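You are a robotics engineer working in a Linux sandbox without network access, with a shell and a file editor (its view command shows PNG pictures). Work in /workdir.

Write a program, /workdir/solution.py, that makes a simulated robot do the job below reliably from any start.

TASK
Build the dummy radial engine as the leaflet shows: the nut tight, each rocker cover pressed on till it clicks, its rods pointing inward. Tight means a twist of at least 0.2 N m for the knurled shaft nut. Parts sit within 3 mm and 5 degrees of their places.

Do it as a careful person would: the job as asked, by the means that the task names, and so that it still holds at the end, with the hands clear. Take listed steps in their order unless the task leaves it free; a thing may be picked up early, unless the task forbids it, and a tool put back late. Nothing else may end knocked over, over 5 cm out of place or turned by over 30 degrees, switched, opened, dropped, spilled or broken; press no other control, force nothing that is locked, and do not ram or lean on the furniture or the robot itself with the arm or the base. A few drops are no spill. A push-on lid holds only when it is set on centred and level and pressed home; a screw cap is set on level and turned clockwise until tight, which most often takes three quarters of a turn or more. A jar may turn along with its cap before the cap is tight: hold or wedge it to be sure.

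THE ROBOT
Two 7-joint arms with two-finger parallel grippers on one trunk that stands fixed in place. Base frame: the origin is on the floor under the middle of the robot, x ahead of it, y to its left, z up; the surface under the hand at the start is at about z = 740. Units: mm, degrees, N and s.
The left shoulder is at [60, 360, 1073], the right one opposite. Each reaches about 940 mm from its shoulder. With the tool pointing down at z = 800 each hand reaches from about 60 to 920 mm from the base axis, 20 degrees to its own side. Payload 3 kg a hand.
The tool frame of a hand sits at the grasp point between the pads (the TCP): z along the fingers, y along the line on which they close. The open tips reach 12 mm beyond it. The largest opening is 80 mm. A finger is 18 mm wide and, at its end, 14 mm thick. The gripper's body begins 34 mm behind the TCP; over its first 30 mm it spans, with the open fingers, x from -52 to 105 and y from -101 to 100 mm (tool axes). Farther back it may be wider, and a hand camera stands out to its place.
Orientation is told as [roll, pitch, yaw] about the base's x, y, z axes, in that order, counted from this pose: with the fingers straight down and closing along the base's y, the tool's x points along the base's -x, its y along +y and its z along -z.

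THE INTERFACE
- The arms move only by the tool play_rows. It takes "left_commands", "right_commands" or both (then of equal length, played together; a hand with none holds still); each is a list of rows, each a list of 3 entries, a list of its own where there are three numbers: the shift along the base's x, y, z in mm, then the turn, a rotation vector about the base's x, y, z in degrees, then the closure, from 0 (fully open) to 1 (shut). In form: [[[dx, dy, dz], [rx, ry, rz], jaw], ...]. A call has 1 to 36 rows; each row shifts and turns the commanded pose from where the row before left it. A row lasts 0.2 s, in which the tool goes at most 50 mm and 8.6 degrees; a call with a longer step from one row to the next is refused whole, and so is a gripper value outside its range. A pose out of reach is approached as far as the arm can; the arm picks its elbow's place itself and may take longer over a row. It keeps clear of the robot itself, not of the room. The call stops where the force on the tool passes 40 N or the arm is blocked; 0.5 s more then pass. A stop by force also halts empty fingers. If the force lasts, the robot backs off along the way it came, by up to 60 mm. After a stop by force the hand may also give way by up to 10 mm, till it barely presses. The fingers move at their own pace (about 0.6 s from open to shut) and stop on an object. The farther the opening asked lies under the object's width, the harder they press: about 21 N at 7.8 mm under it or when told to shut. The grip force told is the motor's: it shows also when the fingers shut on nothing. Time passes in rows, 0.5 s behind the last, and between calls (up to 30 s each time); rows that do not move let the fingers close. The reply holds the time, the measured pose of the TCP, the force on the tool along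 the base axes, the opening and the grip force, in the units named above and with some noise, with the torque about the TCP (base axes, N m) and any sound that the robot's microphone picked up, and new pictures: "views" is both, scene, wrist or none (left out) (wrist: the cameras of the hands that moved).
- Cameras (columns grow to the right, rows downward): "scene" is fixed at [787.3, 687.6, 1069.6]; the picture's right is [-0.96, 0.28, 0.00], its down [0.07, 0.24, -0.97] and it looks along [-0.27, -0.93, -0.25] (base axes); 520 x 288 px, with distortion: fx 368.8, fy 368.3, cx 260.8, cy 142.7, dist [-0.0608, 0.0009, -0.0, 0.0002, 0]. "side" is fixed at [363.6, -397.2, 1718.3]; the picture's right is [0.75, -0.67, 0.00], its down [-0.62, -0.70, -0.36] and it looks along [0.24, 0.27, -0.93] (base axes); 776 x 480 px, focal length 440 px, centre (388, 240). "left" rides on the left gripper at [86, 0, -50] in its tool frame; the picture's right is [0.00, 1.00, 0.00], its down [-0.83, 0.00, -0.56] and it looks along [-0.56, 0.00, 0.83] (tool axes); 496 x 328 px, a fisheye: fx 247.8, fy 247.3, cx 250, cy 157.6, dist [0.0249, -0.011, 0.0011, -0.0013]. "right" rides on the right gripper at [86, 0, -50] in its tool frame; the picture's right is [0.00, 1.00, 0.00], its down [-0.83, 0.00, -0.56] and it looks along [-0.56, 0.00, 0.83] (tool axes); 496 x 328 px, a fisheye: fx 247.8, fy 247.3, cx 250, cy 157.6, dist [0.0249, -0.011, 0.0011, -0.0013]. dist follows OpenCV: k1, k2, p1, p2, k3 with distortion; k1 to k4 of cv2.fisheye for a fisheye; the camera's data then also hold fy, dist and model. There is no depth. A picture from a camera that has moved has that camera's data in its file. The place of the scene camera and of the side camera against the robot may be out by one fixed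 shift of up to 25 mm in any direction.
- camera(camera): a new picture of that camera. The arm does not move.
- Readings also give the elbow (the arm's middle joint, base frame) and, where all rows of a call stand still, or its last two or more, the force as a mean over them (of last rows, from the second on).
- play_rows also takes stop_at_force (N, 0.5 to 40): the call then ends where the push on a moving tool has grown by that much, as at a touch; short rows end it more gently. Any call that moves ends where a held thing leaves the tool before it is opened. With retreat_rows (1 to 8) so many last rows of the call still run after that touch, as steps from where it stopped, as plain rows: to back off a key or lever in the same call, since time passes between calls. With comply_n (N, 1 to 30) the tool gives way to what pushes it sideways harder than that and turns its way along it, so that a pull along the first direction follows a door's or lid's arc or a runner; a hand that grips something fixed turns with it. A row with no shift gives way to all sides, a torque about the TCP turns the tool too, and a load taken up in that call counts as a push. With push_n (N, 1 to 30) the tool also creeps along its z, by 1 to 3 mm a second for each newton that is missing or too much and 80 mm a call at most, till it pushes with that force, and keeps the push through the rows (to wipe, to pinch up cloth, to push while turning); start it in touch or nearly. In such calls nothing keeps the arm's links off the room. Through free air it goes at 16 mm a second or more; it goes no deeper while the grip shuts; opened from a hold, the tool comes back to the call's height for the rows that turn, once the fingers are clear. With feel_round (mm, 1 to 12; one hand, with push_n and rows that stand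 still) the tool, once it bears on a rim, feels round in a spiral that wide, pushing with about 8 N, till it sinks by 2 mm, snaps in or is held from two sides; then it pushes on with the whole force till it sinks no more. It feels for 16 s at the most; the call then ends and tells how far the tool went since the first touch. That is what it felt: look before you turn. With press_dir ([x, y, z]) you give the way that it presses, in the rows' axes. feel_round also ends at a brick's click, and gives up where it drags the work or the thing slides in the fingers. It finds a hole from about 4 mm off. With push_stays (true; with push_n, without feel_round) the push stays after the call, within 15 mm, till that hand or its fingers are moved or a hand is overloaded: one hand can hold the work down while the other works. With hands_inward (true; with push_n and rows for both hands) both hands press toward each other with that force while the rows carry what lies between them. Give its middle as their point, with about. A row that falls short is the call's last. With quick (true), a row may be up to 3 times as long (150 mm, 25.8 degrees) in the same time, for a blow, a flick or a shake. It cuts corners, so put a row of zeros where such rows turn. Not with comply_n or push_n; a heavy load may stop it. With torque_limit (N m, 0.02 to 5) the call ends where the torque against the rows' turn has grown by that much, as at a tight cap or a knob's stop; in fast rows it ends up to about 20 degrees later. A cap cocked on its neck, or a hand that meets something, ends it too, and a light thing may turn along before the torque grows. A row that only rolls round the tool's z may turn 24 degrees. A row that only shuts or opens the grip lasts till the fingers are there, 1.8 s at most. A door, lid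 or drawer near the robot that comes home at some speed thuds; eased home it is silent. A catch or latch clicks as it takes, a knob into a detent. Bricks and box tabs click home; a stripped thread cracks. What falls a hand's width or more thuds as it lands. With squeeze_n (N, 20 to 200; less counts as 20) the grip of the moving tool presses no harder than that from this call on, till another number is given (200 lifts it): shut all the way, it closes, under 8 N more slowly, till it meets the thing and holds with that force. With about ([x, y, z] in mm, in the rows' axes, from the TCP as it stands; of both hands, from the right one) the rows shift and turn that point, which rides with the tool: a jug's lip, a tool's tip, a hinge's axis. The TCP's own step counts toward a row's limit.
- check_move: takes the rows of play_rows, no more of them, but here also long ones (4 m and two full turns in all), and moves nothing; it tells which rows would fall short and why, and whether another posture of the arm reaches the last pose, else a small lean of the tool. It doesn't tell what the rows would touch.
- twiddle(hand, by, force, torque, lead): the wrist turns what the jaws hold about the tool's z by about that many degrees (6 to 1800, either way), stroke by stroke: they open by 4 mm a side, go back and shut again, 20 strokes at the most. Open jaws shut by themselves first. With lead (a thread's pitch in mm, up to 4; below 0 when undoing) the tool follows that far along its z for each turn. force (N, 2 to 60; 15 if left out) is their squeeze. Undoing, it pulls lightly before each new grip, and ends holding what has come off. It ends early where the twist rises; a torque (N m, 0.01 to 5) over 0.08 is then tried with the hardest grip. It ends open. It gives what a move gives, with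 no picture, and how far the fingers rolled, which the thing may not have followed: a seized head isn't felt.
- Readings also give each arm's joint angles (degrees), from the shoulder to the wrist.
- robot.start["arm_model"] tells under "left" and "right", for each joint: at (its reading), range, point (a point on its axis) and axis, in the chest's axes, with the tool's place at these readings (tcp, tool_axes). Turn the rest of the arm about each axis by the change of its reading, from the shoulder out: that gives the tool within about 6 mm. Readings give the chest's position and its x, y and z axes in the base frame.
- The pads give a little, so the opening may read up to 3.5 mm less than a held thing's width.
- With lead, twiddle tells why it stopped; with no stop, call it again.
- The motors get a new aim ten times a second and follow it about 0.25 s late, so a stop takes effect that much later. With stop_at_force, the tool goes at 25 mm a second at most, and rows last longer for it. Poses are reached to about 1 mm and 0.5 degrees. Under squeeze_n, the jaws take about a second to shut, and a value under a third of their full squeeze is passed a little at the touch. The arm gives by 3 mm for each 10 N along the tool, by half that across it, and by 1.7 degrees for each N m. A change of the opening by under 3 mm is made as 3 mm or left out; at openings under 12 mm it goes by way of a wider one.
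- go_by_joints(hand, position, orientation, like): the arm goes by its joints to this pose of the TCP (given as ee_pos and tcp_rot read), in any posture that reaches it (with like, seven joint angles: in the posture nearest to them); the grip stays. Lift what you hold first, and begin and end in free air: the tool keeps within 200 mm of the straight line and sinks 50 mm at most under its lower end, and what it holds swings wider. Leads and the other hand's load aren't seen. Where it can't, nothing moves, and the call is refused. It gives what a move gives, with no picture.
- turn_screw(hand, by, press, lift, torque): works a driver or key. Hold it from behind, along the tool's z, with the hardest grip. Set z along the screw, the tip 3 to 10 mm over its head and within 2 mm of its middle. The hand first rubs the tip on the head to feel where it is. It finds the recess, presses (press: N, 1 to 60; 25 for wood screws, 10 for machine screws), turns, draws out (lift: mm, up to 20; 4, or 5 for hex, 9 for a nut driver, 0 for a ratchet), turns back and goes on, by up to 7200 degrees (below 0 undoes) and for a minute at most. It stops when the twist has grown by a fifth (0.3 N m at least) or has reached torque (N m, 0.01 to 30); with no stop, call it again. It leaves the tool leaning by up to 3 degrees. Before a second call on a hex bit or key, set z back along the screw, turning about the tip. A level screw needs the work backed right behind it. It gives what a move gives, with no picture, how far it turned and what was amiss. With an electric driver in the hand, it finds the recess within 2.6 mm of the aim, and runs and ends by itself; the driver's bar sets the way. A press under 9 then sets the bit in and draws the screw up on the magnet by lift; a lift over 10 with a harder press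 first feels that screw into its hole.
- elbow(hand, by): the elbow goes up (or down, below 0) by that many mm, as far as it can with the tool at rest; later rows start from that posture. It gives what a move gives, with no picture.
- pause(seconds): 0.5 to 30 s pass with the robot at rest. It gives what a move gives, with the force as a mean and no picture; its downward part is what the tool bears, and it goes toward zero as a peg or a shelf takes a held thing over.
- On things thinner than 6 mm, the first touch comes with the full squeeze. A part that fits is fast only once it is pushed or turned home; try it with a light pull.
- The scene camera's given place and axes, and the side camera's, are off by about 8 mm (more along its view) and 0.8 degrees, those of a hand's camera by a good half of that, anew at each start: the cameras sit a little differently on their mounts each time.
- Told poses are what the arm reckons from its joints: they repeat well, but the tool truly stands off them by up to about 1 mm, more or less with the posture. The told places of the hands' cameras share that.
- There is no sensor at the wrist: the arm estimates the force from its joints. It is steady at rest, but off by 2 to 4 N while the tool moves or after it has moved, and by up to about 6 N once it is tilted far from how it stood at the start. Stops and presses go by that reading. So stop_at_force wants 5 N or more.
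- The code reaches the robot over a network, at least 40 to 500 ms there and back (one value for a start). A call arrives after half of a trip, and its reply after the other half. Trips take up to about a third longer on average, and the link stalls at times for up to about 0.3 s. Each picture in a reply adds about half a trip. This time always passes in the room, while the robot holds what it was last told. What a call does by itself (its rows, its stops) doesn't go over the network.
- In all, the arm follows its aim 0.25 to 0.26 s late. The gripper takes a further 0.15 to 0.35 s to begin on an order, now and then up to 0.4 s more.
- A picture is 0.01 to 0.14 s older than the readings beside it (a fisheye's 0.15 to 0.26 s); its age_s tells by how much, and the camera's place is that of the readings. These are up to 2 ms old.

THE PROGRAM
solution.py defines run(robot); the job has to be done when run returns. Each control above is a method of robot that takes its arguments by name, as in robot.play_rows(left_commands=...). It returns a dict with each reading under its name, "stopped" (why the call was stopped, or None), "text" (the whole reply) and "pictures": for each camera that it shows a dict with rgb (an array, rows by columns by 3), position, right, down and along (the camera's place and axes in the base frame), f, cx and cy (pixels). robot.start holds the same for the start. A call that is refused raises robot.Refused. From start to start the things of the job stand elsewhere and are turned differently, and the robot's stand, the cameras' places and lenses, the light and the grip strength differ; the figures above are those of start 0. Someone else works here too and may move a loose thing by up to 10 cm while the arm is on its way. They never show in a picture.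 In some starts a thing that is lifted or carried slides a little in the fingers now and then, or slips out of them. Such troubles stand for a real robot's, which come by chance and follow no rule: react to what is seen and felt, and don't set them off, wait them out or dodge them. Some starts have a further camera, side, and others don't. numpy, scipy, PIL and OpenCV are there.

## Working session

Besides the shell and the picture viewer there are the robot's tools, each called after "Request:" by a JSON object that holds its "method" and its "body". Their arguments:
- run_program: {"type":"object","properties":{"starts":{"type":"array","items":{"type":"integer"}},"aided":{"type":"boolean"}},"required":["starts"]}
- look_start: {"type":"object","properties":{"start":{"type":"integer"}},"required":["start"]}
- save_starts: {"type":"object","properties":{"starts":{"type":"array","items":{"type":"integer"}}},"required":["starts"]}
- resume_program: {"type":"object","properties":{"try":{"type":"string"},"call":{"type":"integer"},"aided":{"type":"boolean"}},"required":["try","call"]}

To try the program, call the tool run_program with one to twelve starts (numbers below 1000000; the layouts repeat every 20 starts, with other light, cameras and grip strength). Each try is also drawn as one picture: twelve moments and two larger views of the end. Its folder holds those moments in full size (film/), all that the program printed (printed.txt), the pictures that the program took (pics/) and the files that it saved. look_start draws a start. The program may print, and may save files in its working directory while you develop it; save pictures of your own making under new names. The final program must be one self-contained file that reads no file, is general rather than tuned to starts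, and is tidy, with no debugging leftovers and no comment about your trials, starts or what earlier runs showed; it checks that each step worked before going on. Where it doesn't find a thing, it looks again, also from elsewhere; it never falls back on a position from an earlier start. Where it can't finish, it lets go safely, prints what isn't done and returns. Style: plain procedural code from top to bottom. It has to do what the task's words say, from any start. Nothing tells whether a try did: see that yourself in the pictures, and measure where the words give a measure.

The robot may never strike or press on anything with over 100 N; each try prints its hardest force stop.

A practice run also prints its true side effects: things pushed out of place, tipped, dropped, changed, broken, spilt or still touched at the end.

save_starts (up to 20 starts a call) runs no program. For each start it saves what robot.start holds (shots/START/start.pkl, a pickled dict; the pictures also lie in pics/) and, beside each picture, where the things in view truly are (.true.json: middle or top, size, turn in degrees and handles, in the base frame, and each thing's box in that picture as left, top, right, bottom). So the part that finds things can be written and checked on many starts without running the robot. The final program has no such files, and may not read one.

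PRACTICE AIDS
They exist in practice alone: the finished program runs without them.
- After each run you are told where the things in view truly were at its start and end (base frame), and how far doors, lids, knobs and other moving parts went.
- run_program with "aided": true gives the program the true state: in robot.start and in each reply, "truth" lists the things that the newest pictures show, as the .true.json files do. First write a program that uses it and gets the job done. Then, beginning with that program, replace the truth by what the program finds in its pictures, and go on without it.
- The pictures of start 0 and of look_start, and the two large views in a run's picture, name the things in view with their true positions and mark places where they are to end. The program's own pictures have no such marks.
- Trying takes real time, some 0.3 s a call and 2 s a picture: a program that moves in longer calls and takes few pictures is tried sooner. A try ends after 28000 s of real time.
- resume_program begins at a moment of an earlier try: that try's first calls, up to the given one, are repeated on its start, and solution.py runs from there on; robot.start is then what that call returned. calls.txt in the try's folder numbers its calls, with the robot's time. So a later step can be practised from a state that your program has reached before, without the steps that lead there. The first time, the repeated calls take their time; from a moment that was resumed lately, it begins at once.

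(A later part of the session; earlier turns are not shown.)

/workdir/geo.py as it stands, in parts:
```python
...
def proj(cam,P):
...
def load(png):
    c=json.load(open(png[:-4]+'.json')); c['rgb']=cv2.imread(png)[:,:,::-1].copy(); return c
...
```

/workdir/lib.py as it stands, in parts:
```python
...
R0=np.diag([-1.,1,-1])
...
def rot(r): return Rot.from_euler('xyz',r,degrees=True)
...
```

Request:
{"method": "run_program", "body": {"starts": [10,11,12,13,14,15,16,17,18,19], "aided": true}}

```text
start 10: the program ran to its end; ended at 33 s after 20 calls; force stops 0; side effects: none; picture: runs/007_start10/film.png
truly, at the start (base frame, mm): engine backplate middle [660.0, -82.0, 787.0], turned -89.0 degrees; finned cylinder middle [474.0, 63.0, 755.0], turned -13.0 degrees; finned cylinder middle [480.0, -13.0, 755.0], turned -30.0 degrees; finned cylinder middle [471.0, 142.0, 755.0], turned 2.0 degrees; finned cylinder middle [573.0, 79.0, 755.0], turned 16.0 degrees; finned cylinder middle [595.0, 268.0, 755.0], turned 1.0 degrees; finned cylinder middle [559.0, 165.0, 755.0], turned -8.0 degrees; finned cylinder middle [498.0, 286.0, 755.0], turned -11.0 degrees; crankcase front middle [717.0, 100.0, 754.0], turned 25.0 degrees; ignition ring middle [689.0, -264.0, 744.0], turned -160.0 degrees; gear housing middle [741.0, 199.0, 752.0], turned -177.0 degrees; rocker cover middle [478.0, -179.0, 746.0], turned -28.0 degrees; rocker cover middle [572.0, -221.0, 746.0], turned 11.0 degrees; rocker cover middle [498.0, -278.0, 746.0], turned -5.0 degrees; rocker cover middle [584.0, -294.0, 746.0], turned -13.0 degrees; rocker cover middle [500.0, -328.0, 746.0], turned -2.0 degrees
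truly, at the end (base frame, mm): engine backplate middle [660.0, -82.0, 787.0], turned -89.0 degrees; finned cylinder middle [474.0, 63.0, 755.0], turned -13.0 degrees; finned cylinder middle [480.0, -13.0, 755.0], turned -30.0 degrees; finned cylinder middle [471.0, 142.0, 755.0], turned 2.0 degrees; finned cylinder middle [573.0, 79.0, 755.0], turned 16.0 degrees; finned cylinder middle [595.0, 268.0, 755.0], turned 1.0 degrees; finned cylinder middle [559.0, 165.0, 755.0], turned -8.0 degrees; finned cylinder middle [498.0, 286.0, 755.0], turned -11.0 degrees; crankcase front middle [717.0, 100.0, 754.0], turned 25.0 degrees; ignition ring middle [689.0, -264.0, 744.0], turned -160.0 degrees; gear housing middle [741.0, 199.0, 752.0], turned -177.0 degrees; rocker cover middle [478.0, -179.0, 746.0], turned -28.0 degrees; rocker cover middle [572.0, -221.0, 746.0], turned 11.0 degrees; rocker cover middle [498.0, -278.0, 746.0], turned -5.0 degrees; rocker cover middle [584.0, -294.0, 746.0], turned -13.0 degrees; rocker cover middle [500.0, -328.0, 746.0], turned -2.0 degrees

start 11: the program ran to its end; ended at 28 s after 21 calls; force stops 0; side effects: none; picture: runs/007_start11/film.png
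truly, at the start (base frame, mm): engine backplate middle [441.0, -135.0, 787.0], turned -93.0 degrees; finned cylinder middle [317.0, 17.0, 755.0], turned 1.0 degrees; finned cylinder middle [484.0, 17.0, 755.0], turned -6.0 degrees; finned cylinder middle [319.0, 75.0, 755.0], turned -4.0 degrees; finned cylinder middle [419.0, 72.0, 755.0], turned -1.0 degrees; finned cylinder middle [315.0, 143.0, 755.0], turned -8.0 degrees; finned cylinder middle [437.0, 177.0, 755.0], turned -22.0 degrees; finned cylinder middle [339.0, 243.0, 755.0], turned 26.0 degrees; crankcase front middle [590.0, 91.0, 754.0], turned 161.0 degrees; ignition ring middle [549.0, -348.0, 744.0], turned 176.0 degrees; gear housing middle [544.0, 229.0, 752.0], turned -23.0 degrees; rocker cover middle [324.0, -286.0, 746.0], turned -9.0 degrees; rocker cover middle [437.0, -286.0, 746.0], turned 3.0 degrees; rocker cover middle [360.0, -340.0, 746.0], turned 7.0 degrees; rocker cover middle [437.0, -346.0, 746.0], turned -2.0 degrees; rocker cover middle [448.0, -469.0, 746.0], turned 20.0 degrees
truly, at the end (base frame, mm): engine backplate middle [441.0, -135.0, 787.0], turned -93.0 degrees; finned cylinder middle [317.0, 17.0, 755.0], turned 1.0 degrees; finned cylinder middle [484.0, 17.0, 755.0], turned -6.0 degrees; finned cylinder middle [319.0, 75.0, 755.0], turned -4.0 degrees; finned cylinder middle [419.0, 72.0, 755.0], turned -1.0 degrees; finned cylinder middle [315.0, 143.0, 755.0], turned -8.0 degrees; finned cylinder middle [437.0, 177.0, 755.0], turned -22.0 degrees; finned cylinder middle [339.0, 243.0, 755.0], turned 26.0 degrees; crankcase front middle [590.0, 91.0, 754.0], turned 161.0 degrees; ignition ring middle [549.0, -348.0, 744.0], turned 176.0 degrees; gear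 housing middle [544.0, 229.0, 752.0], turned -23.0 degrees; rocker cover middle [324.0, -286.0, 746.0], turned -9.0 degrees; rocker cover middle [437.0, -286.0, 746.0], turned 3.0 degrees; rocker cover middle [360.0, -340.0, 746.0], turned 7.0 degrees; rocker cover middle [437.0, -346.0, 746.0], turned -2.0 degrees; rocker cover middle [448.0, -469.0, 746.0], turned 20.0 degrees

start 12: the program ran to its end; ended at 35 s after 21 calls; force stops 0; side effects: none; picture: runs/007_start12/film.png
truly, at the start (base frame, mm): engine backplate middle [517.0, -126.0, 787.0], turned -92.0 degrees; finned cylinder middle [359.0, -75.0, 755.0], turned 3.0 degrees; finned cylinder middle [438.0, 22.0, 755.0], turned -11.0 degrees; finned cylinder middle [323.0, 58.0, 755.0], turned -18.0 degrees; finned cylinder middle [421.0, 78.0, 755.0], turned 3.0 degrees; finned cylinder middle [321.0, 130.0, 755.0], turned 19.0 degrees; finned cylinder middle [441.0, 175.0, 755.0], turned -15.0 degrees; finned cylinder middle [328.0, 225.0, 755.0], turned 0.0 degrees; crankcase front middle [562.0, 78.0, 754.0], turned 153.0 degrees; ignition ring middle [590.0, -443.0, 744.0], turned -115.0 degrees; gear housing middle [533.0, 200.0, 752.0], turned 133.0 degrees; rocker cover middle [360.0, -205.0, 746.0], turned -5.0 degrees; rocker cover middle [368.0, -270.0, 746.0], turned -10.0 degrees; rocker cover middle [443.0, -272.0, 746.0], turned 20.0 degrees; rocker cover middle [576.0, -315.0, 746.0], turned 16.0 degrees; rocker cover middle [363.0, -391.0, 746.0], turned -6.0 degrees
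truly, at the end (base frame, mm): engine backplate middle [517.0, -126.0, 787.0], turned -92.0 degrees; finned cylinder middle [359.0, -75.0, 755.0], turned 3.0 degrees; finned cylinder middle [438.0, 22.0, 755.0], turned -11.0 degrees; finned cylinder middle [323.0, 58.0, 755.0], turned -18.0 degrees; finned cylinder middle [421.0, 78.0, 755.0], turned 3.0 degrees; finned cylinder middle [321.0, 130.0, 755.0], turned 19.0 degrees; finned cylinder middle [441.0, 175.0, 755.0], turned -15.0 degrees; finned cylinder middle [328.0, 225.0, 755.0], turned 0.0 degrees; crankcase front middle [562.0, 78.0, 754.0], turned 153.0 degrees; ignition ring middle [590.0, -443.0, 744.0], turned -115.0 degrees; gear housing middle [533.0, 200.0, 752.0], turned 133.0 degrees; rocker cover middle [360.0, -205.0, 746.0], turned -5.0 degrees; rocker cover middle [368.0, -270.0, 746.0], turned -10.0 degrees; rocker cover middle [443.0, -272.0, 746.0], turned 20.0 degrees; rocker cover middle [576.0, -315.0, 746.0], turned 16.0 degrees; rocker cover middle [363.0, -391.0, 746.0], turned -6.0 degrees

start 13: the program ran to its end; ended at 36 s after 21 calls; force stops 0; side effects: none; picture: runs/007_start13/film.png
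truly, at the start (base frame, mm): engine backplate middle [496.0, -79.0, 787.0], turned -86.0 degrees; finned cylinder middle [334.0, -49.0, 755.0], turned 10.0 degrees; finned cylinder middle [429.0, 70.0, 755.0], turned -1.0 degrees; finned cylinder middle [335.0, 51.0, 755.0], turned 8.0 degrees; finned cylinder middle [518.0, 66.0, 755.0], turned -13.0 degrees; finned cylinder middle [434.0, 139.0, 755.0], turned -2.0 degrees; finned cylinder middle [418.0, 198.0, 755.0], turned -4.0 degrees; finned cylinder middle [347.0, 303.0, 755.0], turned 10.0 degrees; crankcase front middle [671.0, 241.0, 754.0], turned -124.0 degrees; ignition ring middle [535.0, -388.0, 744.0], turned -71.0 degrees; gear housing middle [543.0, 150.0, 752.0], turned -41.0 degrees; rocker cover middle [333.0, -150.0, 746.0], turned -16.0 degrees; rocker cover middle [537.0, -271.0, 746.0], turned 15.0 degrees; rocker cover middle [335.0, -216.0, 746.0], turned -17.0 degrees; rocker cover middle [435.0, -226.0, 746.0], turned 2.0 degrees; rocker cover middle [387.0, -283.0, 746.0], turned -19.0 degrees
truly, at the end (base frame, mm): engine backplate middle [496.0, -79.0, 787.0], turned -86.0 degrees; finned cylinder middle [334.0, -49.0, 755.0], turned 10.0 degrees; finned cylinder middle [429.0, 70.0, 755.0], turned -1.0 degrees; finned cylinder middle [335.0, 51.0, 755.0], turned 8.0 degrees; finned cylinder middle [518.0, 66.0, 755.0], turned -13.0 degrees; finned cylinder middle [434.0, 139.0, 755.0], turned -2.0 degrees; finned cylinder middle [418.0, 198.0, 755.0], turned -4.0 degrees; finned cylinder middle [347.0, 303.0, 755.0], turned 10.0 degrees; crankcase front middle [671.0, 241.0, 754.0], turned -124.0 degrees; ignition ring middle [535.0, -388.0, 744.0], turned -71.0 degrees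; gear housing middle [543.0, 150.0, 752.0], turned -41.0 degrees; rocker cover middle [333.0, -150.0, 746.0], turned -16.0 degrees; rocker cover middle [537.0, -271.0, 746.0], turned 15.0 degrees; rocker cover middle [335.0, -216.0, 746.0], turned -17.0 degrees; rocker cover middle [435.0, -226.0, 746.0], turned 2.0 degrees; rocker cover middle [387.0, -283.0, 746.0], turned -19.0 degrees

start 14: the program ran to its end; ended at 30 s after 21 calls; force stops 0; side effects: none; picture: runs/007_start14/film.png
truly, at the start (base frame, mm): engine backplate middle [440.0, -134.0, 787.0], turned -94.0 degrees; finned cylinder middle [347.0, 14.0, 755.0], turned 20.0 degrees; finned cylinder middle [450.0, 21.0, 755.0], turned -7.0 degrees; finned cylinder middle [337.0, 82.0, 755.0], turned -10.0 degrees; finned cylinder middle [459.0, 82.0, 755.0], turned 2.0 degrees; finned cylinder middle [309.0, 144.0, 755.0], turned 7.0 degrees; finned cylinder middle [438.0, 140.0, 755.0], turned 6.0 degrees; finned cylinder middle [401.0, 206.0, 755.0], turned 30.0 degrees; crankcase front middle [562.0, 94.0, 754.0], turned -62.0 degrees; ignition ring middle [464.0, -495.0, 744.0], turned -112.0 degrees; gear housing middle [571.0, 215.0, 752.0], turned -11.0 degrees; rocker cover middle [314.0, -283.0, 746.0], turned 13.0 degrees; rocker cover middle [525.0, -276.0, 746.0], turned 5.0 degrees; rocker cover middle [372.0, -345.0, 746.0], turned 3.0 degrees; rocker cover middle [445.0, -288.0, 746.0], turned 1.0 degrees; rocker cover middle [347.0, -401.0, 746.0], turned -11.0 degrees
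truly, at the end (base frame, mm): engine backplate middle [440.0, -134.0, 787.0], turned -94.0 degrees; finned cylinder middle [347.0, 14.0, 755.0], turned 20.0 degrees; finned cylinder middle [450.0, 21.0, 755.0], turned -7.0 degrees; finned cylinder middle [337.0, 82.0, 755.0], turned -10.0 degrees; finned cylinder middle [459.0, 82.0, 755.0], turned 2.0 degrees; finned cylinder middle [309.0, 144.0, 755.0], turned 7.0 degrees; finned cylinder middle [438.0, 140.0, 755.0], turned 6.0 degrees; finned cylinder middle [401.0, 206.0, 755.0], turned 30.0 degrees; crankcase front middle [562.0, 94.0, 754.0], turned -62.0 degrees; ignition ring middle [464.0, -495.0, 744.0], turned -112.0 degrees; gear housing middle [571.0, 215.0, 752.0], turned -11.0 degrees; rocker cover middle [314.0, -283.0, 746.0], turned 13.0 degrees; rocker cover middle [525.0, -276.0, 746.0], turned 5.0 degrees; rocker cover middle [372.0, -345.0, 746.0], turned 3.0 degrees; rocker cover middle [445.0, -288.0, 746.0], turned 1.0 degrees; rocker cover middle [347.0, -401.0, 746.0], turned -11.0 degrees

start 15: the program ran to its end; ended at 26 s after 21 calls; force stops 0; side effects: none; picture: runs/007_start15/film.png
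truly, at the start (base frame, mm): engine backplate middle [444.0, -75.0, 787.0], turned -88.0 degrees; finned cylinder middle [320.0, 77.0, 755.0], turned 0.0 degrees; finned cylinder middle [473.0, 66.0, 755.0], turned 5.0 degrees; finned cylinder middle [360.0, 132.0, 755.0], turned 3.0 degrees; finned cylinder middle [455.0, 133.0, 755.0], turned 14.0 degrees; finned cylinder middle [360.0, 186.0, 755.0], turned -8.0 degrees; finned cylinder middle [459.0, 209.0, 755.0], turned -18.0 degrees; finned cylinder middle [357.0, 252.0, 755.0], turned 17.0 degrees; crankcase front middle [603.0, 148.0, 754.0], turned 120.0 degrees; ignition ring middle [620.0, -384.0, 744.0], turned 173.0 degrees; gear housing middle [461.0, 289.0, 752.0], turned -77.0 degrees; rocker cover middle [307.0, -216.0, 746.0], turned -10.0 degrees; rocker cover middle [559.0, -252.0, 746.0], turned 30.0 degrees; rocker cover middle [344.0, -270.0, 746.0], turned 7.0 degrees; rocker cover middle [435.0, -235.0, 746.0], turned 27.0 degrees; rocker cover middle [313.0, -333.0, 746.0], turned -40.0 degrees
truly, at the end (base frame, mm): engine backplate middle [444.0, -75.0, 787.0], turned -88.0 degrees; finned cylinder middle [320.0, 77.0, 755.0], turned 0.0 degrees; finned cylinder middle [473.0, 66.0, 755.0], turned 5.0 degrees; finned cylinder middle [360.0, 132.0, 755.0], turned 3.0 degrees; finned cylinder middle [455.0, 133.0, 755.0], turned 14.0 degrees; finned cylinder middle [360.0, 186.0, 755.0], turned -8.0 degrees; finned cylinder middle [459.0, 209.0, 755.0], turned -18.0 degrees; finned cylinder middle [357.0, 252.0, 755.0], turned 17.0 degrees; crankcase front middle [603.0, 148.0, 754.0], turned 120.0 degrees; ignition ring middle [620.0, -384.0, 744.0], turned 173.0 degrees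; gear housing middle [461.0, 289.0, 752.0], turned -77.0 degrees; rocker cover middle [307.0, -216.0, 746.0], turned -10.0 degrees; rocker cover middle [559.0, -252.0, 746.0], turned 30.0 degrees; rocker cover middle [344.0, -270.0, 746.0], turned 7.0 degrees; rocker cover middle [435.0, -235.0, 746.0], turned 27.0 degrees; rocker cover middle [313.0, -333.0, 746.0], turned -40.0 degrees

start 16: the program ran to its end; ended at 28 s after 21 calls; force stops 0; side effects: none; picture: runs/007_start16/film.png
truly, at the start (base frame, mm): engine backplate middle [405.0, -179.0, 787.0], turned 90.0 degrees; finned cylinder middle [339.0, -34.0, 755.0], turned -8.0 degrees; finned cylinder middle [453.0, -44.0, 755.0], turned -4.0 degrees; finned cylinder middle [349.0, 26.0, 755.0], turned -11.0 degrees; finned cylinder middle [451.0, 26.0, 755.0], turned 9.0 degrees; finned cylinder middle [349.0, 87.0, 755.0], turned -15.0 degrees; finned cylinder middle [489.0, 143.0, 755.0], turned -18.0 degrees; finned cylinder middle [326.0, 156.0, 755.0], turned -2.0 degrees; crankcase front middle [564.0, 26.0, 754.0], turned 96.0 degrees; ignition ring middle [550.0, -428.0, 744.0], turned -150.0 degrees; gear housing middle [627.0, 174.0, 752.0], turned 32.0 degrees; rocker cover middle [372.0, -339.0, 746.0], turned 9.0 degrees; rocker cover middle [491.0, -324.0, 746.0], turned -19.0 degrees; rocker cover middle [355.0, -389.0, 746.0], turned -2.0 degrees; rocker cover middle [435.0, -402.0, 746.0], turned 2.0 degrees; rocker cover middle [307.0, -454.0, 746.0], turned 15.0 degrees
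truly, at the end (base frame, mm): engine backplate middle [405.0, -179.0, 787.0], turned 90.0 degrees; finned cylinder middle [339.0, -34.0, 755.0], turned -8.0 degrees; finned cylinder middle [453.0, -44.0, 755.0], turned -4.0 degrees; finned cylinder middle [349.0, 26.0, 755.0], turned -11.0 degrees; finned cylinder middle [451.0, 26.0, 755.0], turned 9.0 degrees; finned cylinder middle [349.0, 87.0, 755.0], turned -15.0 degrees; finned cylinder middle [489.0, 143.0, 755.0], turned -18.0 degrees; finned cylinder middle [326.0, 156.0, 755.0], turned -2.0 degrees; crankcase front middle [564.0, 26.0, 754.0], turned 96.0 degrees; ignition ring middle [550.0, -428.0, 744.0], turned -150.0 degrees; gear housing middle [627.0, 174.0, 752.0], turned 32.0 degrees; rocker cover middle [372.0, -339.0, 746.0], turned 9.0 degrees; rocker cover middle [491.0, -324.0, 746.0], turned -19.0 degrees; rocker cover middle [355.0, -389.0, 746.0], turned -2.0 degrees; rocker cover middle [435.0, -402.0, 746.0], turned 2.0 degrees; rocker cover middle [307.0, -454.0, 746.0], turned 15.0 degrees

start 17: the program ran to its end; ended at 29 s after 21 calls; force stops 0; side effects: none; picture: runs/007_start17/film.png
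truly, at the start (base frame, mm): engine backplate middle [541.0, -85.0, 787.0], turned 176.0 degrees; finned cylinder middle [378.0, 61.0, 755.0], turned 15.0 degrees; finned cylinder middle [548.0, 68.0, 755.0], turned -5.0 degrees; finned cylinder middle [405.0, 134.0, 755.0], turned 2.0 degrees; finned cylinder middle [492.0, 126.0, 755.0], turned 12.0 degrees; finned cylinder middle [391.0, 192.0, 755.0], turned 14.0 degrees; finned cylinder middle [484.0, 205.0, 755.0], turned -14.0 degrees; finned cylinder middle [425.0, 294.0, 755.0], turned 1.0 degrees; crankcase front middle [610.0, 164.0, 754.0], turned 147.0 degrees; ignition ring middle [535.0, -456.0, 744.0], turned -115.0 degrees; gear housing middle [680.0, 272.0, 752.0], turned 124.0 degrees; rocker cover middle [388.0, -158.0, 746.0], turned -17.0 degrees; rocker cover middle [551.0, -229.0, 746.0], turned -2.0 degrees; rocker cover middle [379.0, -294.0, 746.0], turned -4.0 degrees; rocker cover middle [470.0, -235.0, 746.0], turned 14.0 degrees; rocker cover middle [419.0, -352.0, 746.0], turned -13.0 degrees
truly, at the end (base frame, mm): engine backplate middle [541.0, -85.0, 787.0], turned 176.0 degrees; finned cylinder middle [378.0, 61.0, 755.0], turned 15.0 degrees; finned cylinder middle [548.0, 68.0, 755.0], turned -5.0 degrees; finned cylinder middle [405.0, 134.0, 755.0], turned 2.0 degrees; finned cylinder middle [492.0, 126.0, 755.0], turned 12.0 degrees; finned cylinder middle [391.0, 192.0, 755.0], turned 14.0 degrees; finned cylinder middle [484.0, 205.0, 755.0], turned -14.0 degrees; finned cylinder middle [425.0, 294.0, 755.0], turned 1.0 degrees; crankcase front middle [610.0, 164.0, 754.0], turned 147.0 degrees; ignition ring middle [535.0, -456.0, 744.0], turned -115.0 degrees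; gear housing middle [680.0, 272.0, 752.0], turned 124.0 degrees; rocker cover middle [388.0, -158.0, 746.0], turned -17.0 degrees; rocker cover middle [551.0, -229.0, 746.0], turned -2.0 degrees; rocker cover middle [379.0, -294.0, 746.0], turned -4.0 degrees; rocker cover middle [470.0, -235.0, 746.0], turned 14.0 degrees; rocker cover middle [419.0, -352.0, 746.0], turned -13.0 degrees

start 18: the program ran to its end; ended at 27 s after 21 calls; force stops 0; side effects: none; picture: runs/007_start18/film.png
truly, at the start (base frame, mm): engine backplate middle [450.0, -81.0, 787.0], turned -90.0 degrees; finned cylinder middle [377.0, 59.0, 755.0], turned 15.0 degrees; finned cylinder middle [500.0, 55.0, 755.0], turned -6.0 degrees; finned cylinder middle [402.0, 127.0, 755.0], turned -5.0 degrees; finned cylinder middle [488.0, 109.0, 755.0], turned 5.0 degrees; finned cylinder middle [494.0, 265.0, 755.0], turned 4.0 degrees; finned cylinder middle [520.0, 207.0, 755.0], turned -3.0 degrees; finned cylinder middle [407.0, 207.0, 755.0], turned 35.0 degrees; crankcase front middle [636.0, 159.0, 754.0], turned 177.0 degrees; ignition ring middle [518.0, -447.0, 744.0], turned 24.0 degrees; gear housing middle [692.0, 245.0, 752.0], turned 129.0 degrees; rocker cover middle [372.0, -229.0, 746.0], turned -41.0 degrees; rocker cover middle [592.0, -224.0, 746.0], turned 15.0 degrees; rocker cover middle [353.0, -298.0, 746.0], turned -4.0 degrees; rocker cover middle [456.0, -255.0, 746.0], turned 6.0 degrees; rocker cover middle [427.0, -340.0, 746.0], turned -5.0 degrees
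truly, at the end (base frame, mm): engine backplate middle [450.0, -81.0, 787.0], turned -90.0 degrees; finned cylinder middle [377.0, 59.0, 755.0], turned 15.0 degrees; finned cylinder middle [500.0, 55.0, 755.0], turned -6.0 degrees; finned cylinder middle [402.0, 127.0, 755.0], turned -5.0 degrees; finned cylinder middle [488.0, 109.0, 755.0], turned 5.0 degrees; finned cylinder middle [494.0, 265.0, 755.0], turned 4.0 degrees; finned cylinder middle [520.0, 207.0, 755.0], turned -3.0 degrees; finned cylinder middle [407.0, 207.0, 755.0], turned 35.0 degrees; crankcase front middle [636.0, 159.0, 754.0], turned 177.0 degrees; ignition ring middle [518.0, -447.0, 744.0], turned 24.0 degrees; gear housing middle [692.0, 245.0, 752.0], turned 129.0 degrees; rocker cover middle [372.0, -229.0, 746.0], turned -41.0 degrees; rocker cover middle [592.0, -224.0, 746.0], turned 15.0 degrees; rocker cover middle [353.0, -298.0, 746.0], turned -4.0 degrees; rocker cover middle [456.0, -255.0, 746.0], turned 6.0 degrees; rocker cover middle [427.0, -340.0, 746.0], turned -5.0 degrees

start 19: the program ran to its end; ended at 35 s after 21 calls; force stops 0; side effects: none; picture: runs/007_start19/film.png
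truly, at the start (base frame, mm): engine backplate middle [557.0, -86.0, 787.0], turned -84.0 degrees; finned cylinder middle [372.0, 25.0, 755.0], turned 4.0 degrees; finned cylinder middle [467.0, 69.0, 755.0], turned -19.0 degrees; finned cylinder middle [392.0, 135.0, 755.0], turned -4.0 degrees; finned cylinder middle [513.0, 131.0, 755.0], turned 7.0 degrees; finned cylinder middle [401.0, 197.0, 755.0], turned 8.0 degrees; finned cylinder middle [508.0, 237.0, 755.0], turned 27.0 degrees; finned cylinder middle [477.0, 307.0, 755.0], turned 1.0 degrees; crankcase front middle [635.0, 107.0, 754.0], turned 33.0 degrees; ignition ring middle [374.0, -94.0, 744.0], turned -55.0 degrees; gear housing middle [620.0, 266.0, 752.0], turned -169.0 degrees; rocker cover middle [402.0, -205.0, 746.0], turned -37.0 degrees; rocker cover middle [547.0, -237.0, 746.0], turned 5.0 degrees; rocker cover middle [361.0, -286.0, 746.0], turned 10.0 degrees; rocker cover middle [458.0, -275.0, 746.0], turned -32.0 degrees; rocker cover middle [412.0, -344.0, 746.0], turned 8.0 degrees
truly, at the end (base frame, mm): engine backplate middle [557.0, -86.0, 787.0], turned -84.0 degrees; finned cylinder middle [372.0, 25.0, 755.0], turned 4.0 degrees; finned cylinder middle [467.0, 69.0, 755.0], turned -19.0 degrees; finned cylinder middle [392.0, 135.0, 755.0], turned -4.0 degrees; finned cylinder middle [513.0, 131.0, 755.0], turned 7.0 degrees; finned cylinder middle [401.0, 197.0, 755.0], turned 8.0 degrees; finned cylinder middle [508.0, 237.0, 755.0], turned 27.0 degrees; finned cylinder middle [477.0, 307.0, 755.0], turned 1.0 degrees; crankcase front middle [635.0, 107.0, 754.0], turned 33.0 degrees; ignition ring middle [374.0, -94.0, 744.0], turned -55.0 degrees; gear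 housing middle [620.0, 266.0, 752.0], turned -169.0 degrees; rocker cover middle [402.0, -205.0, 746.0], turned -37.0 degrees; rocker cover middle [547.0, -237.0, 746.0], turned 5.0 degrees; rocker cover middle [361.0, -286.0, 746.0], turned 10.0 degrees; rocker cover middle [458.0, -275.0, 746.0], turned -32.0 degrees; rocker cover middle [412.0, -344.0, 746.0], turned 8.0 degrees
```

```bash
cd /workdir; cat >> geo.py <<'E'
import glob
def survey(s): return pickle.load(open(glob.glob(f'/workdir/runs/00[67]_start{s}/pics.pkl')[0],'rb'))
def mosaic(P,x0,x1,y0,y1,z=740,res=2.):
    xs=np.arange(x1,x0,-res); ys=np.arange(y1,y0,-res)
    X,Y=np.meshgrid(xs,ys,indexing='ij'); W=np.stack([X,Y,np.full_like(X,z,dtype=float)],-1).astype(float)
    best=np.full(X.shape,1e9); out=np.zeros(X.shape+(3,),np.uint8)
    for p in P:
        uv=proj(p,W).astype(np.float32)
        ok=(uv[...,0]>8)&(uv[...,0]<488)&(uv[...,1]>2)&((uv[...,1]<225)|((np.abs(uv[...,0]-250)<70)&(uv[...,1]<310)))
        d=np.where(ok,np.linalg.norm(W-p['position'],axis=-1),1e9)
        im=cv2.remap(p['rgb'],uv[...,0],uv[...,1],cv2.INTER_LINEAR)
        m=d<best; out[m]=im[m]; best[m]=d[m]
    return out
E
python3 - <<'E'
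from geo import *
ims=[]
for s in range(20):
    P=survey(s); x,y,_=P[0]['truth'][0]['centre']
    im=mosaic([p for p in P if p['tag']in('survey','first')],x-230,x+270,y-520,y+500,res=2.2)[:,:,::-1].copy()
    cv2.putText(im,f'{s} {x:.0f},{y:.0f}',(3,14),0,0.5,(0,255,255),1)
    for d in(-400,-450): cv2.line(im,(int((500-d)/2.2),220),(int((500-d)/2.2),228),(255,0,255),1)
    ims.append(im)
cv2.imwrite('v/m1.png',np.vstack([np.hstack(ims[i:i+4]) for i in range(0,20,4)]))
E
```

```text
(no output)
```

View /workdir/v/m1.png

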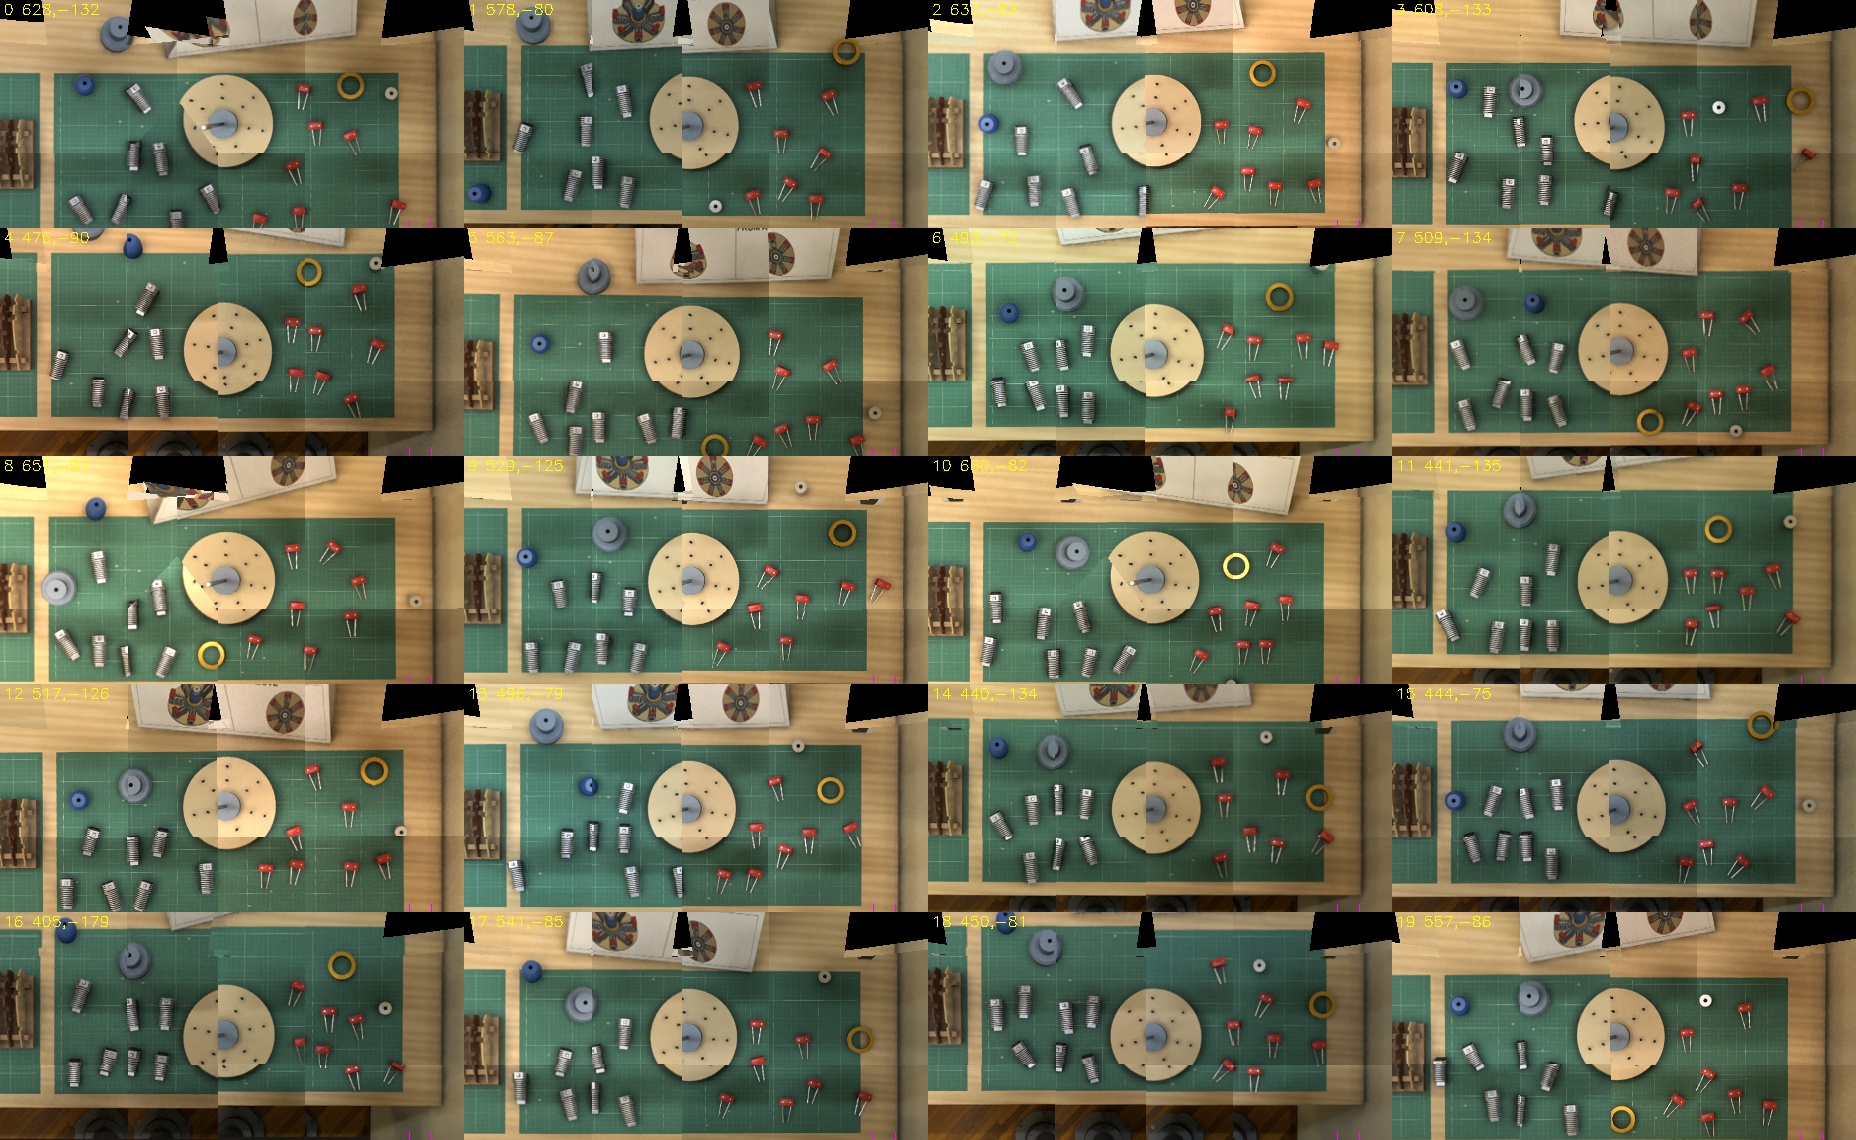

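```bash
cd /workdir
python3 - <<'E'
from geo import *
from lib import rot,R0
np.set_printoptions(precision=3,suppress=True,linewidth=150)
for s in range(20):
    P=survey(s)
    for h in('left','right'):
        L=[p for p in P if p['cam']==h]
        m=[];a=[]
        for p in L:
            R=rot(p['rpy']).as_matrix()@R0
            m.append(R.T@(p['position']-np.array(p['ee']))); a.append(np.r_[R.T@p['along'],R.T@p['right']])
        p=L[0]
        if h=='right' or s<2: print(s,h[0],np.mean(m,0).round(1),np.mean(a,0),p['f'],p['fy'],p['cx'],p['cy'],p['dist'],p['rgb'].shape)
E
```

```text
0 l [ 86.9   0.8 -51.8] [-0.562 -0.001  0.827 -0.     1.     0.001] 247.8 247.3 250.0 157.6 [ 0.025 -0.011  0.001 -0.001] (328, 496, 3)
0 r [ 85.8  -0.6 -50.4] [-0.562 -0.001  0.827 -0.     1.     0.001] 247.8 247.3 250.0 157.6 [ 0.025 -0.011  0.001 -0.001] (328, 496, 3)
1 l [ 85.7  -0.2 -52.1] [-0.561  0.001  0.828  0.     1.    -0.001] 247.8 247.3 250.0 157.6 [ 0.025 -0.011  0.001 -0.001] (328, 496, 3)
1 r [ 86.7  -0.1 -50.2] [-0.561  0.001  0.828  0.     1.    -0.001] 247.8 247.3 250.0 157.6 [ 0.025 -0.011  0.001 -0.001] (328, 496, 3)
2 r [ 85.8  -0.1 -50.4] [-0.561 -0.     0.828  0.001  1.     0.   ] 247.8 247.3 250.0 157.6 [ 0.025 -0.011  0.001 -0.001] (328, 496, 3)
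3 r [ 86.6   0.2 -50.2] [-0.561 -0.001  0.828 -0.001  1.     0.001] 247.8 247.3 250.0 157.6 [ 0.025 -0.011  0.001 -0.001] (328, 496, 3)
4 r [ 86.6   0.  -50.1] [-0.563  0.001  0.827 -0.     1.    -0.002] 247.8 247.3 250.0 157.6 [ 0.025 -0.011  0.001 -0.001] (328, 496, 3)
5 r [ 86.6   0.3 -50.1] [-0.562 -0.001  0.827  0.     1.     0.001] 247.8 247.3 250.0 157.6 [ 0.025 -0.011  0.001 -0.001] (328, 496, 3)
6 r [ 86.3  -0.6 -50.1] [-0.562 -0.001  0.827  0.001  1.     0.002] 247.8 247.3 250.0 157.6 [ 0.025 -0.011  0.001 -0.001] (328, 496, 3)
7 r [ 86.2   0.5 -50.3] [-0.561 -0.002  0.828  0.     1.     0.002] 247.8 247.3 250.0 157.6 [ 0.025 -0.011  0.001 -0.001] (328, 496, 3)
8 r [ 85.7   0.1 -50.3] [-0.563  0.     0.826  0.001  1.     0.   ] 247.8 247.3 250.0 157.6 [ 0.025 -0.011  0.001 -0.001] (328, 496, 3)
9 r [ 86.6   0.3 -50.2] [-0.563 -0.001  0.827 -0.001  1.     0.001] 247.8 247.3 250.0 157.6 [ 0.025 -0.011  0.001 -0.001] (328, 496, 3)
10 r [ 86.6   0.3 -50.1] [-0.563  0.     0.827  0.001  1.     0.001] 247.8 247.3 250.0 157.6 [ 0.025 -0.011  0.001 -0.001] (328, 496, 3)
11 r [ 86.2   0.6 -50.2] [-0.564 -0.001  0.825  0.     1.     0.001] 247.8 247.3 250.0 157.6 [ 0.025 -0.011  0.001 -0.001] (328, 496, 3)
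12 r [ 85.6  -0.2 -50.5] [-0.563 -0.001  0.827  0.     1.     0.001] 247.8 247.3 250.0 157.6 [ 0.025 -0.011  0.001 -0.001] (328, 496, 3)
13 r [ 86.    0.5 -50.4] [-0.561 -0.001  0.828 -0.001  1.     0.   ] 247.8 247.3 250.0 157.6 [ 0.025 -0.011  0.001 -0.001] (328, 496, 3)
14 r [ 85.7   0.1 -50.6] [-0.562 -0.     0.827 -0.001  1.    -0.   ] 247.8 247.3 250.0 157.6 [ 0.025 -0.011  0.001 -0.001] (328, 496, 3)
15 r [ 85.7  -0.3 -50.5] [-0.562  0.     0.827 -0.     1.    -0.   ] 247.8 247.3 250.0 157.6 [ 0.025 -0.011  0.001 -0.001] (328, 496, 3)
16 r [ 85.9  -0.4 -50.4] [-0.563  0.     0.826 -0.001  1.    -0.001] 247.8 247.3 250.0 157.6 [ 0.025 -0.011  0.001 -0.001] (328, 496, 3)
17 r [ 86.5   0.3 -50.4] [-0.562  0.001  0.827 -0.     1.    -0.001] 247.8 247.3 250.0 157.6 [ 0.025 -0.011  0.001 -0.001] (328, 496, 3)
18 r [ 86.6  -0.1 -50.2] [-0.562  0.001  0.827 -0.     1.    -0.002] 247.8 247.3 250.0 157.6 [ 0.025 -0.011  0.001 -0.001] (328, 496, 3)
19 r [ 86.6  -0.2 -50.3] [-0.563 -0.001  0.826 -0.001  1.     0.   ] 247.8 247.3 250.0 157.6 [ 0.025 -0.011  0.001 -0.001] (328, 496, 3)
```

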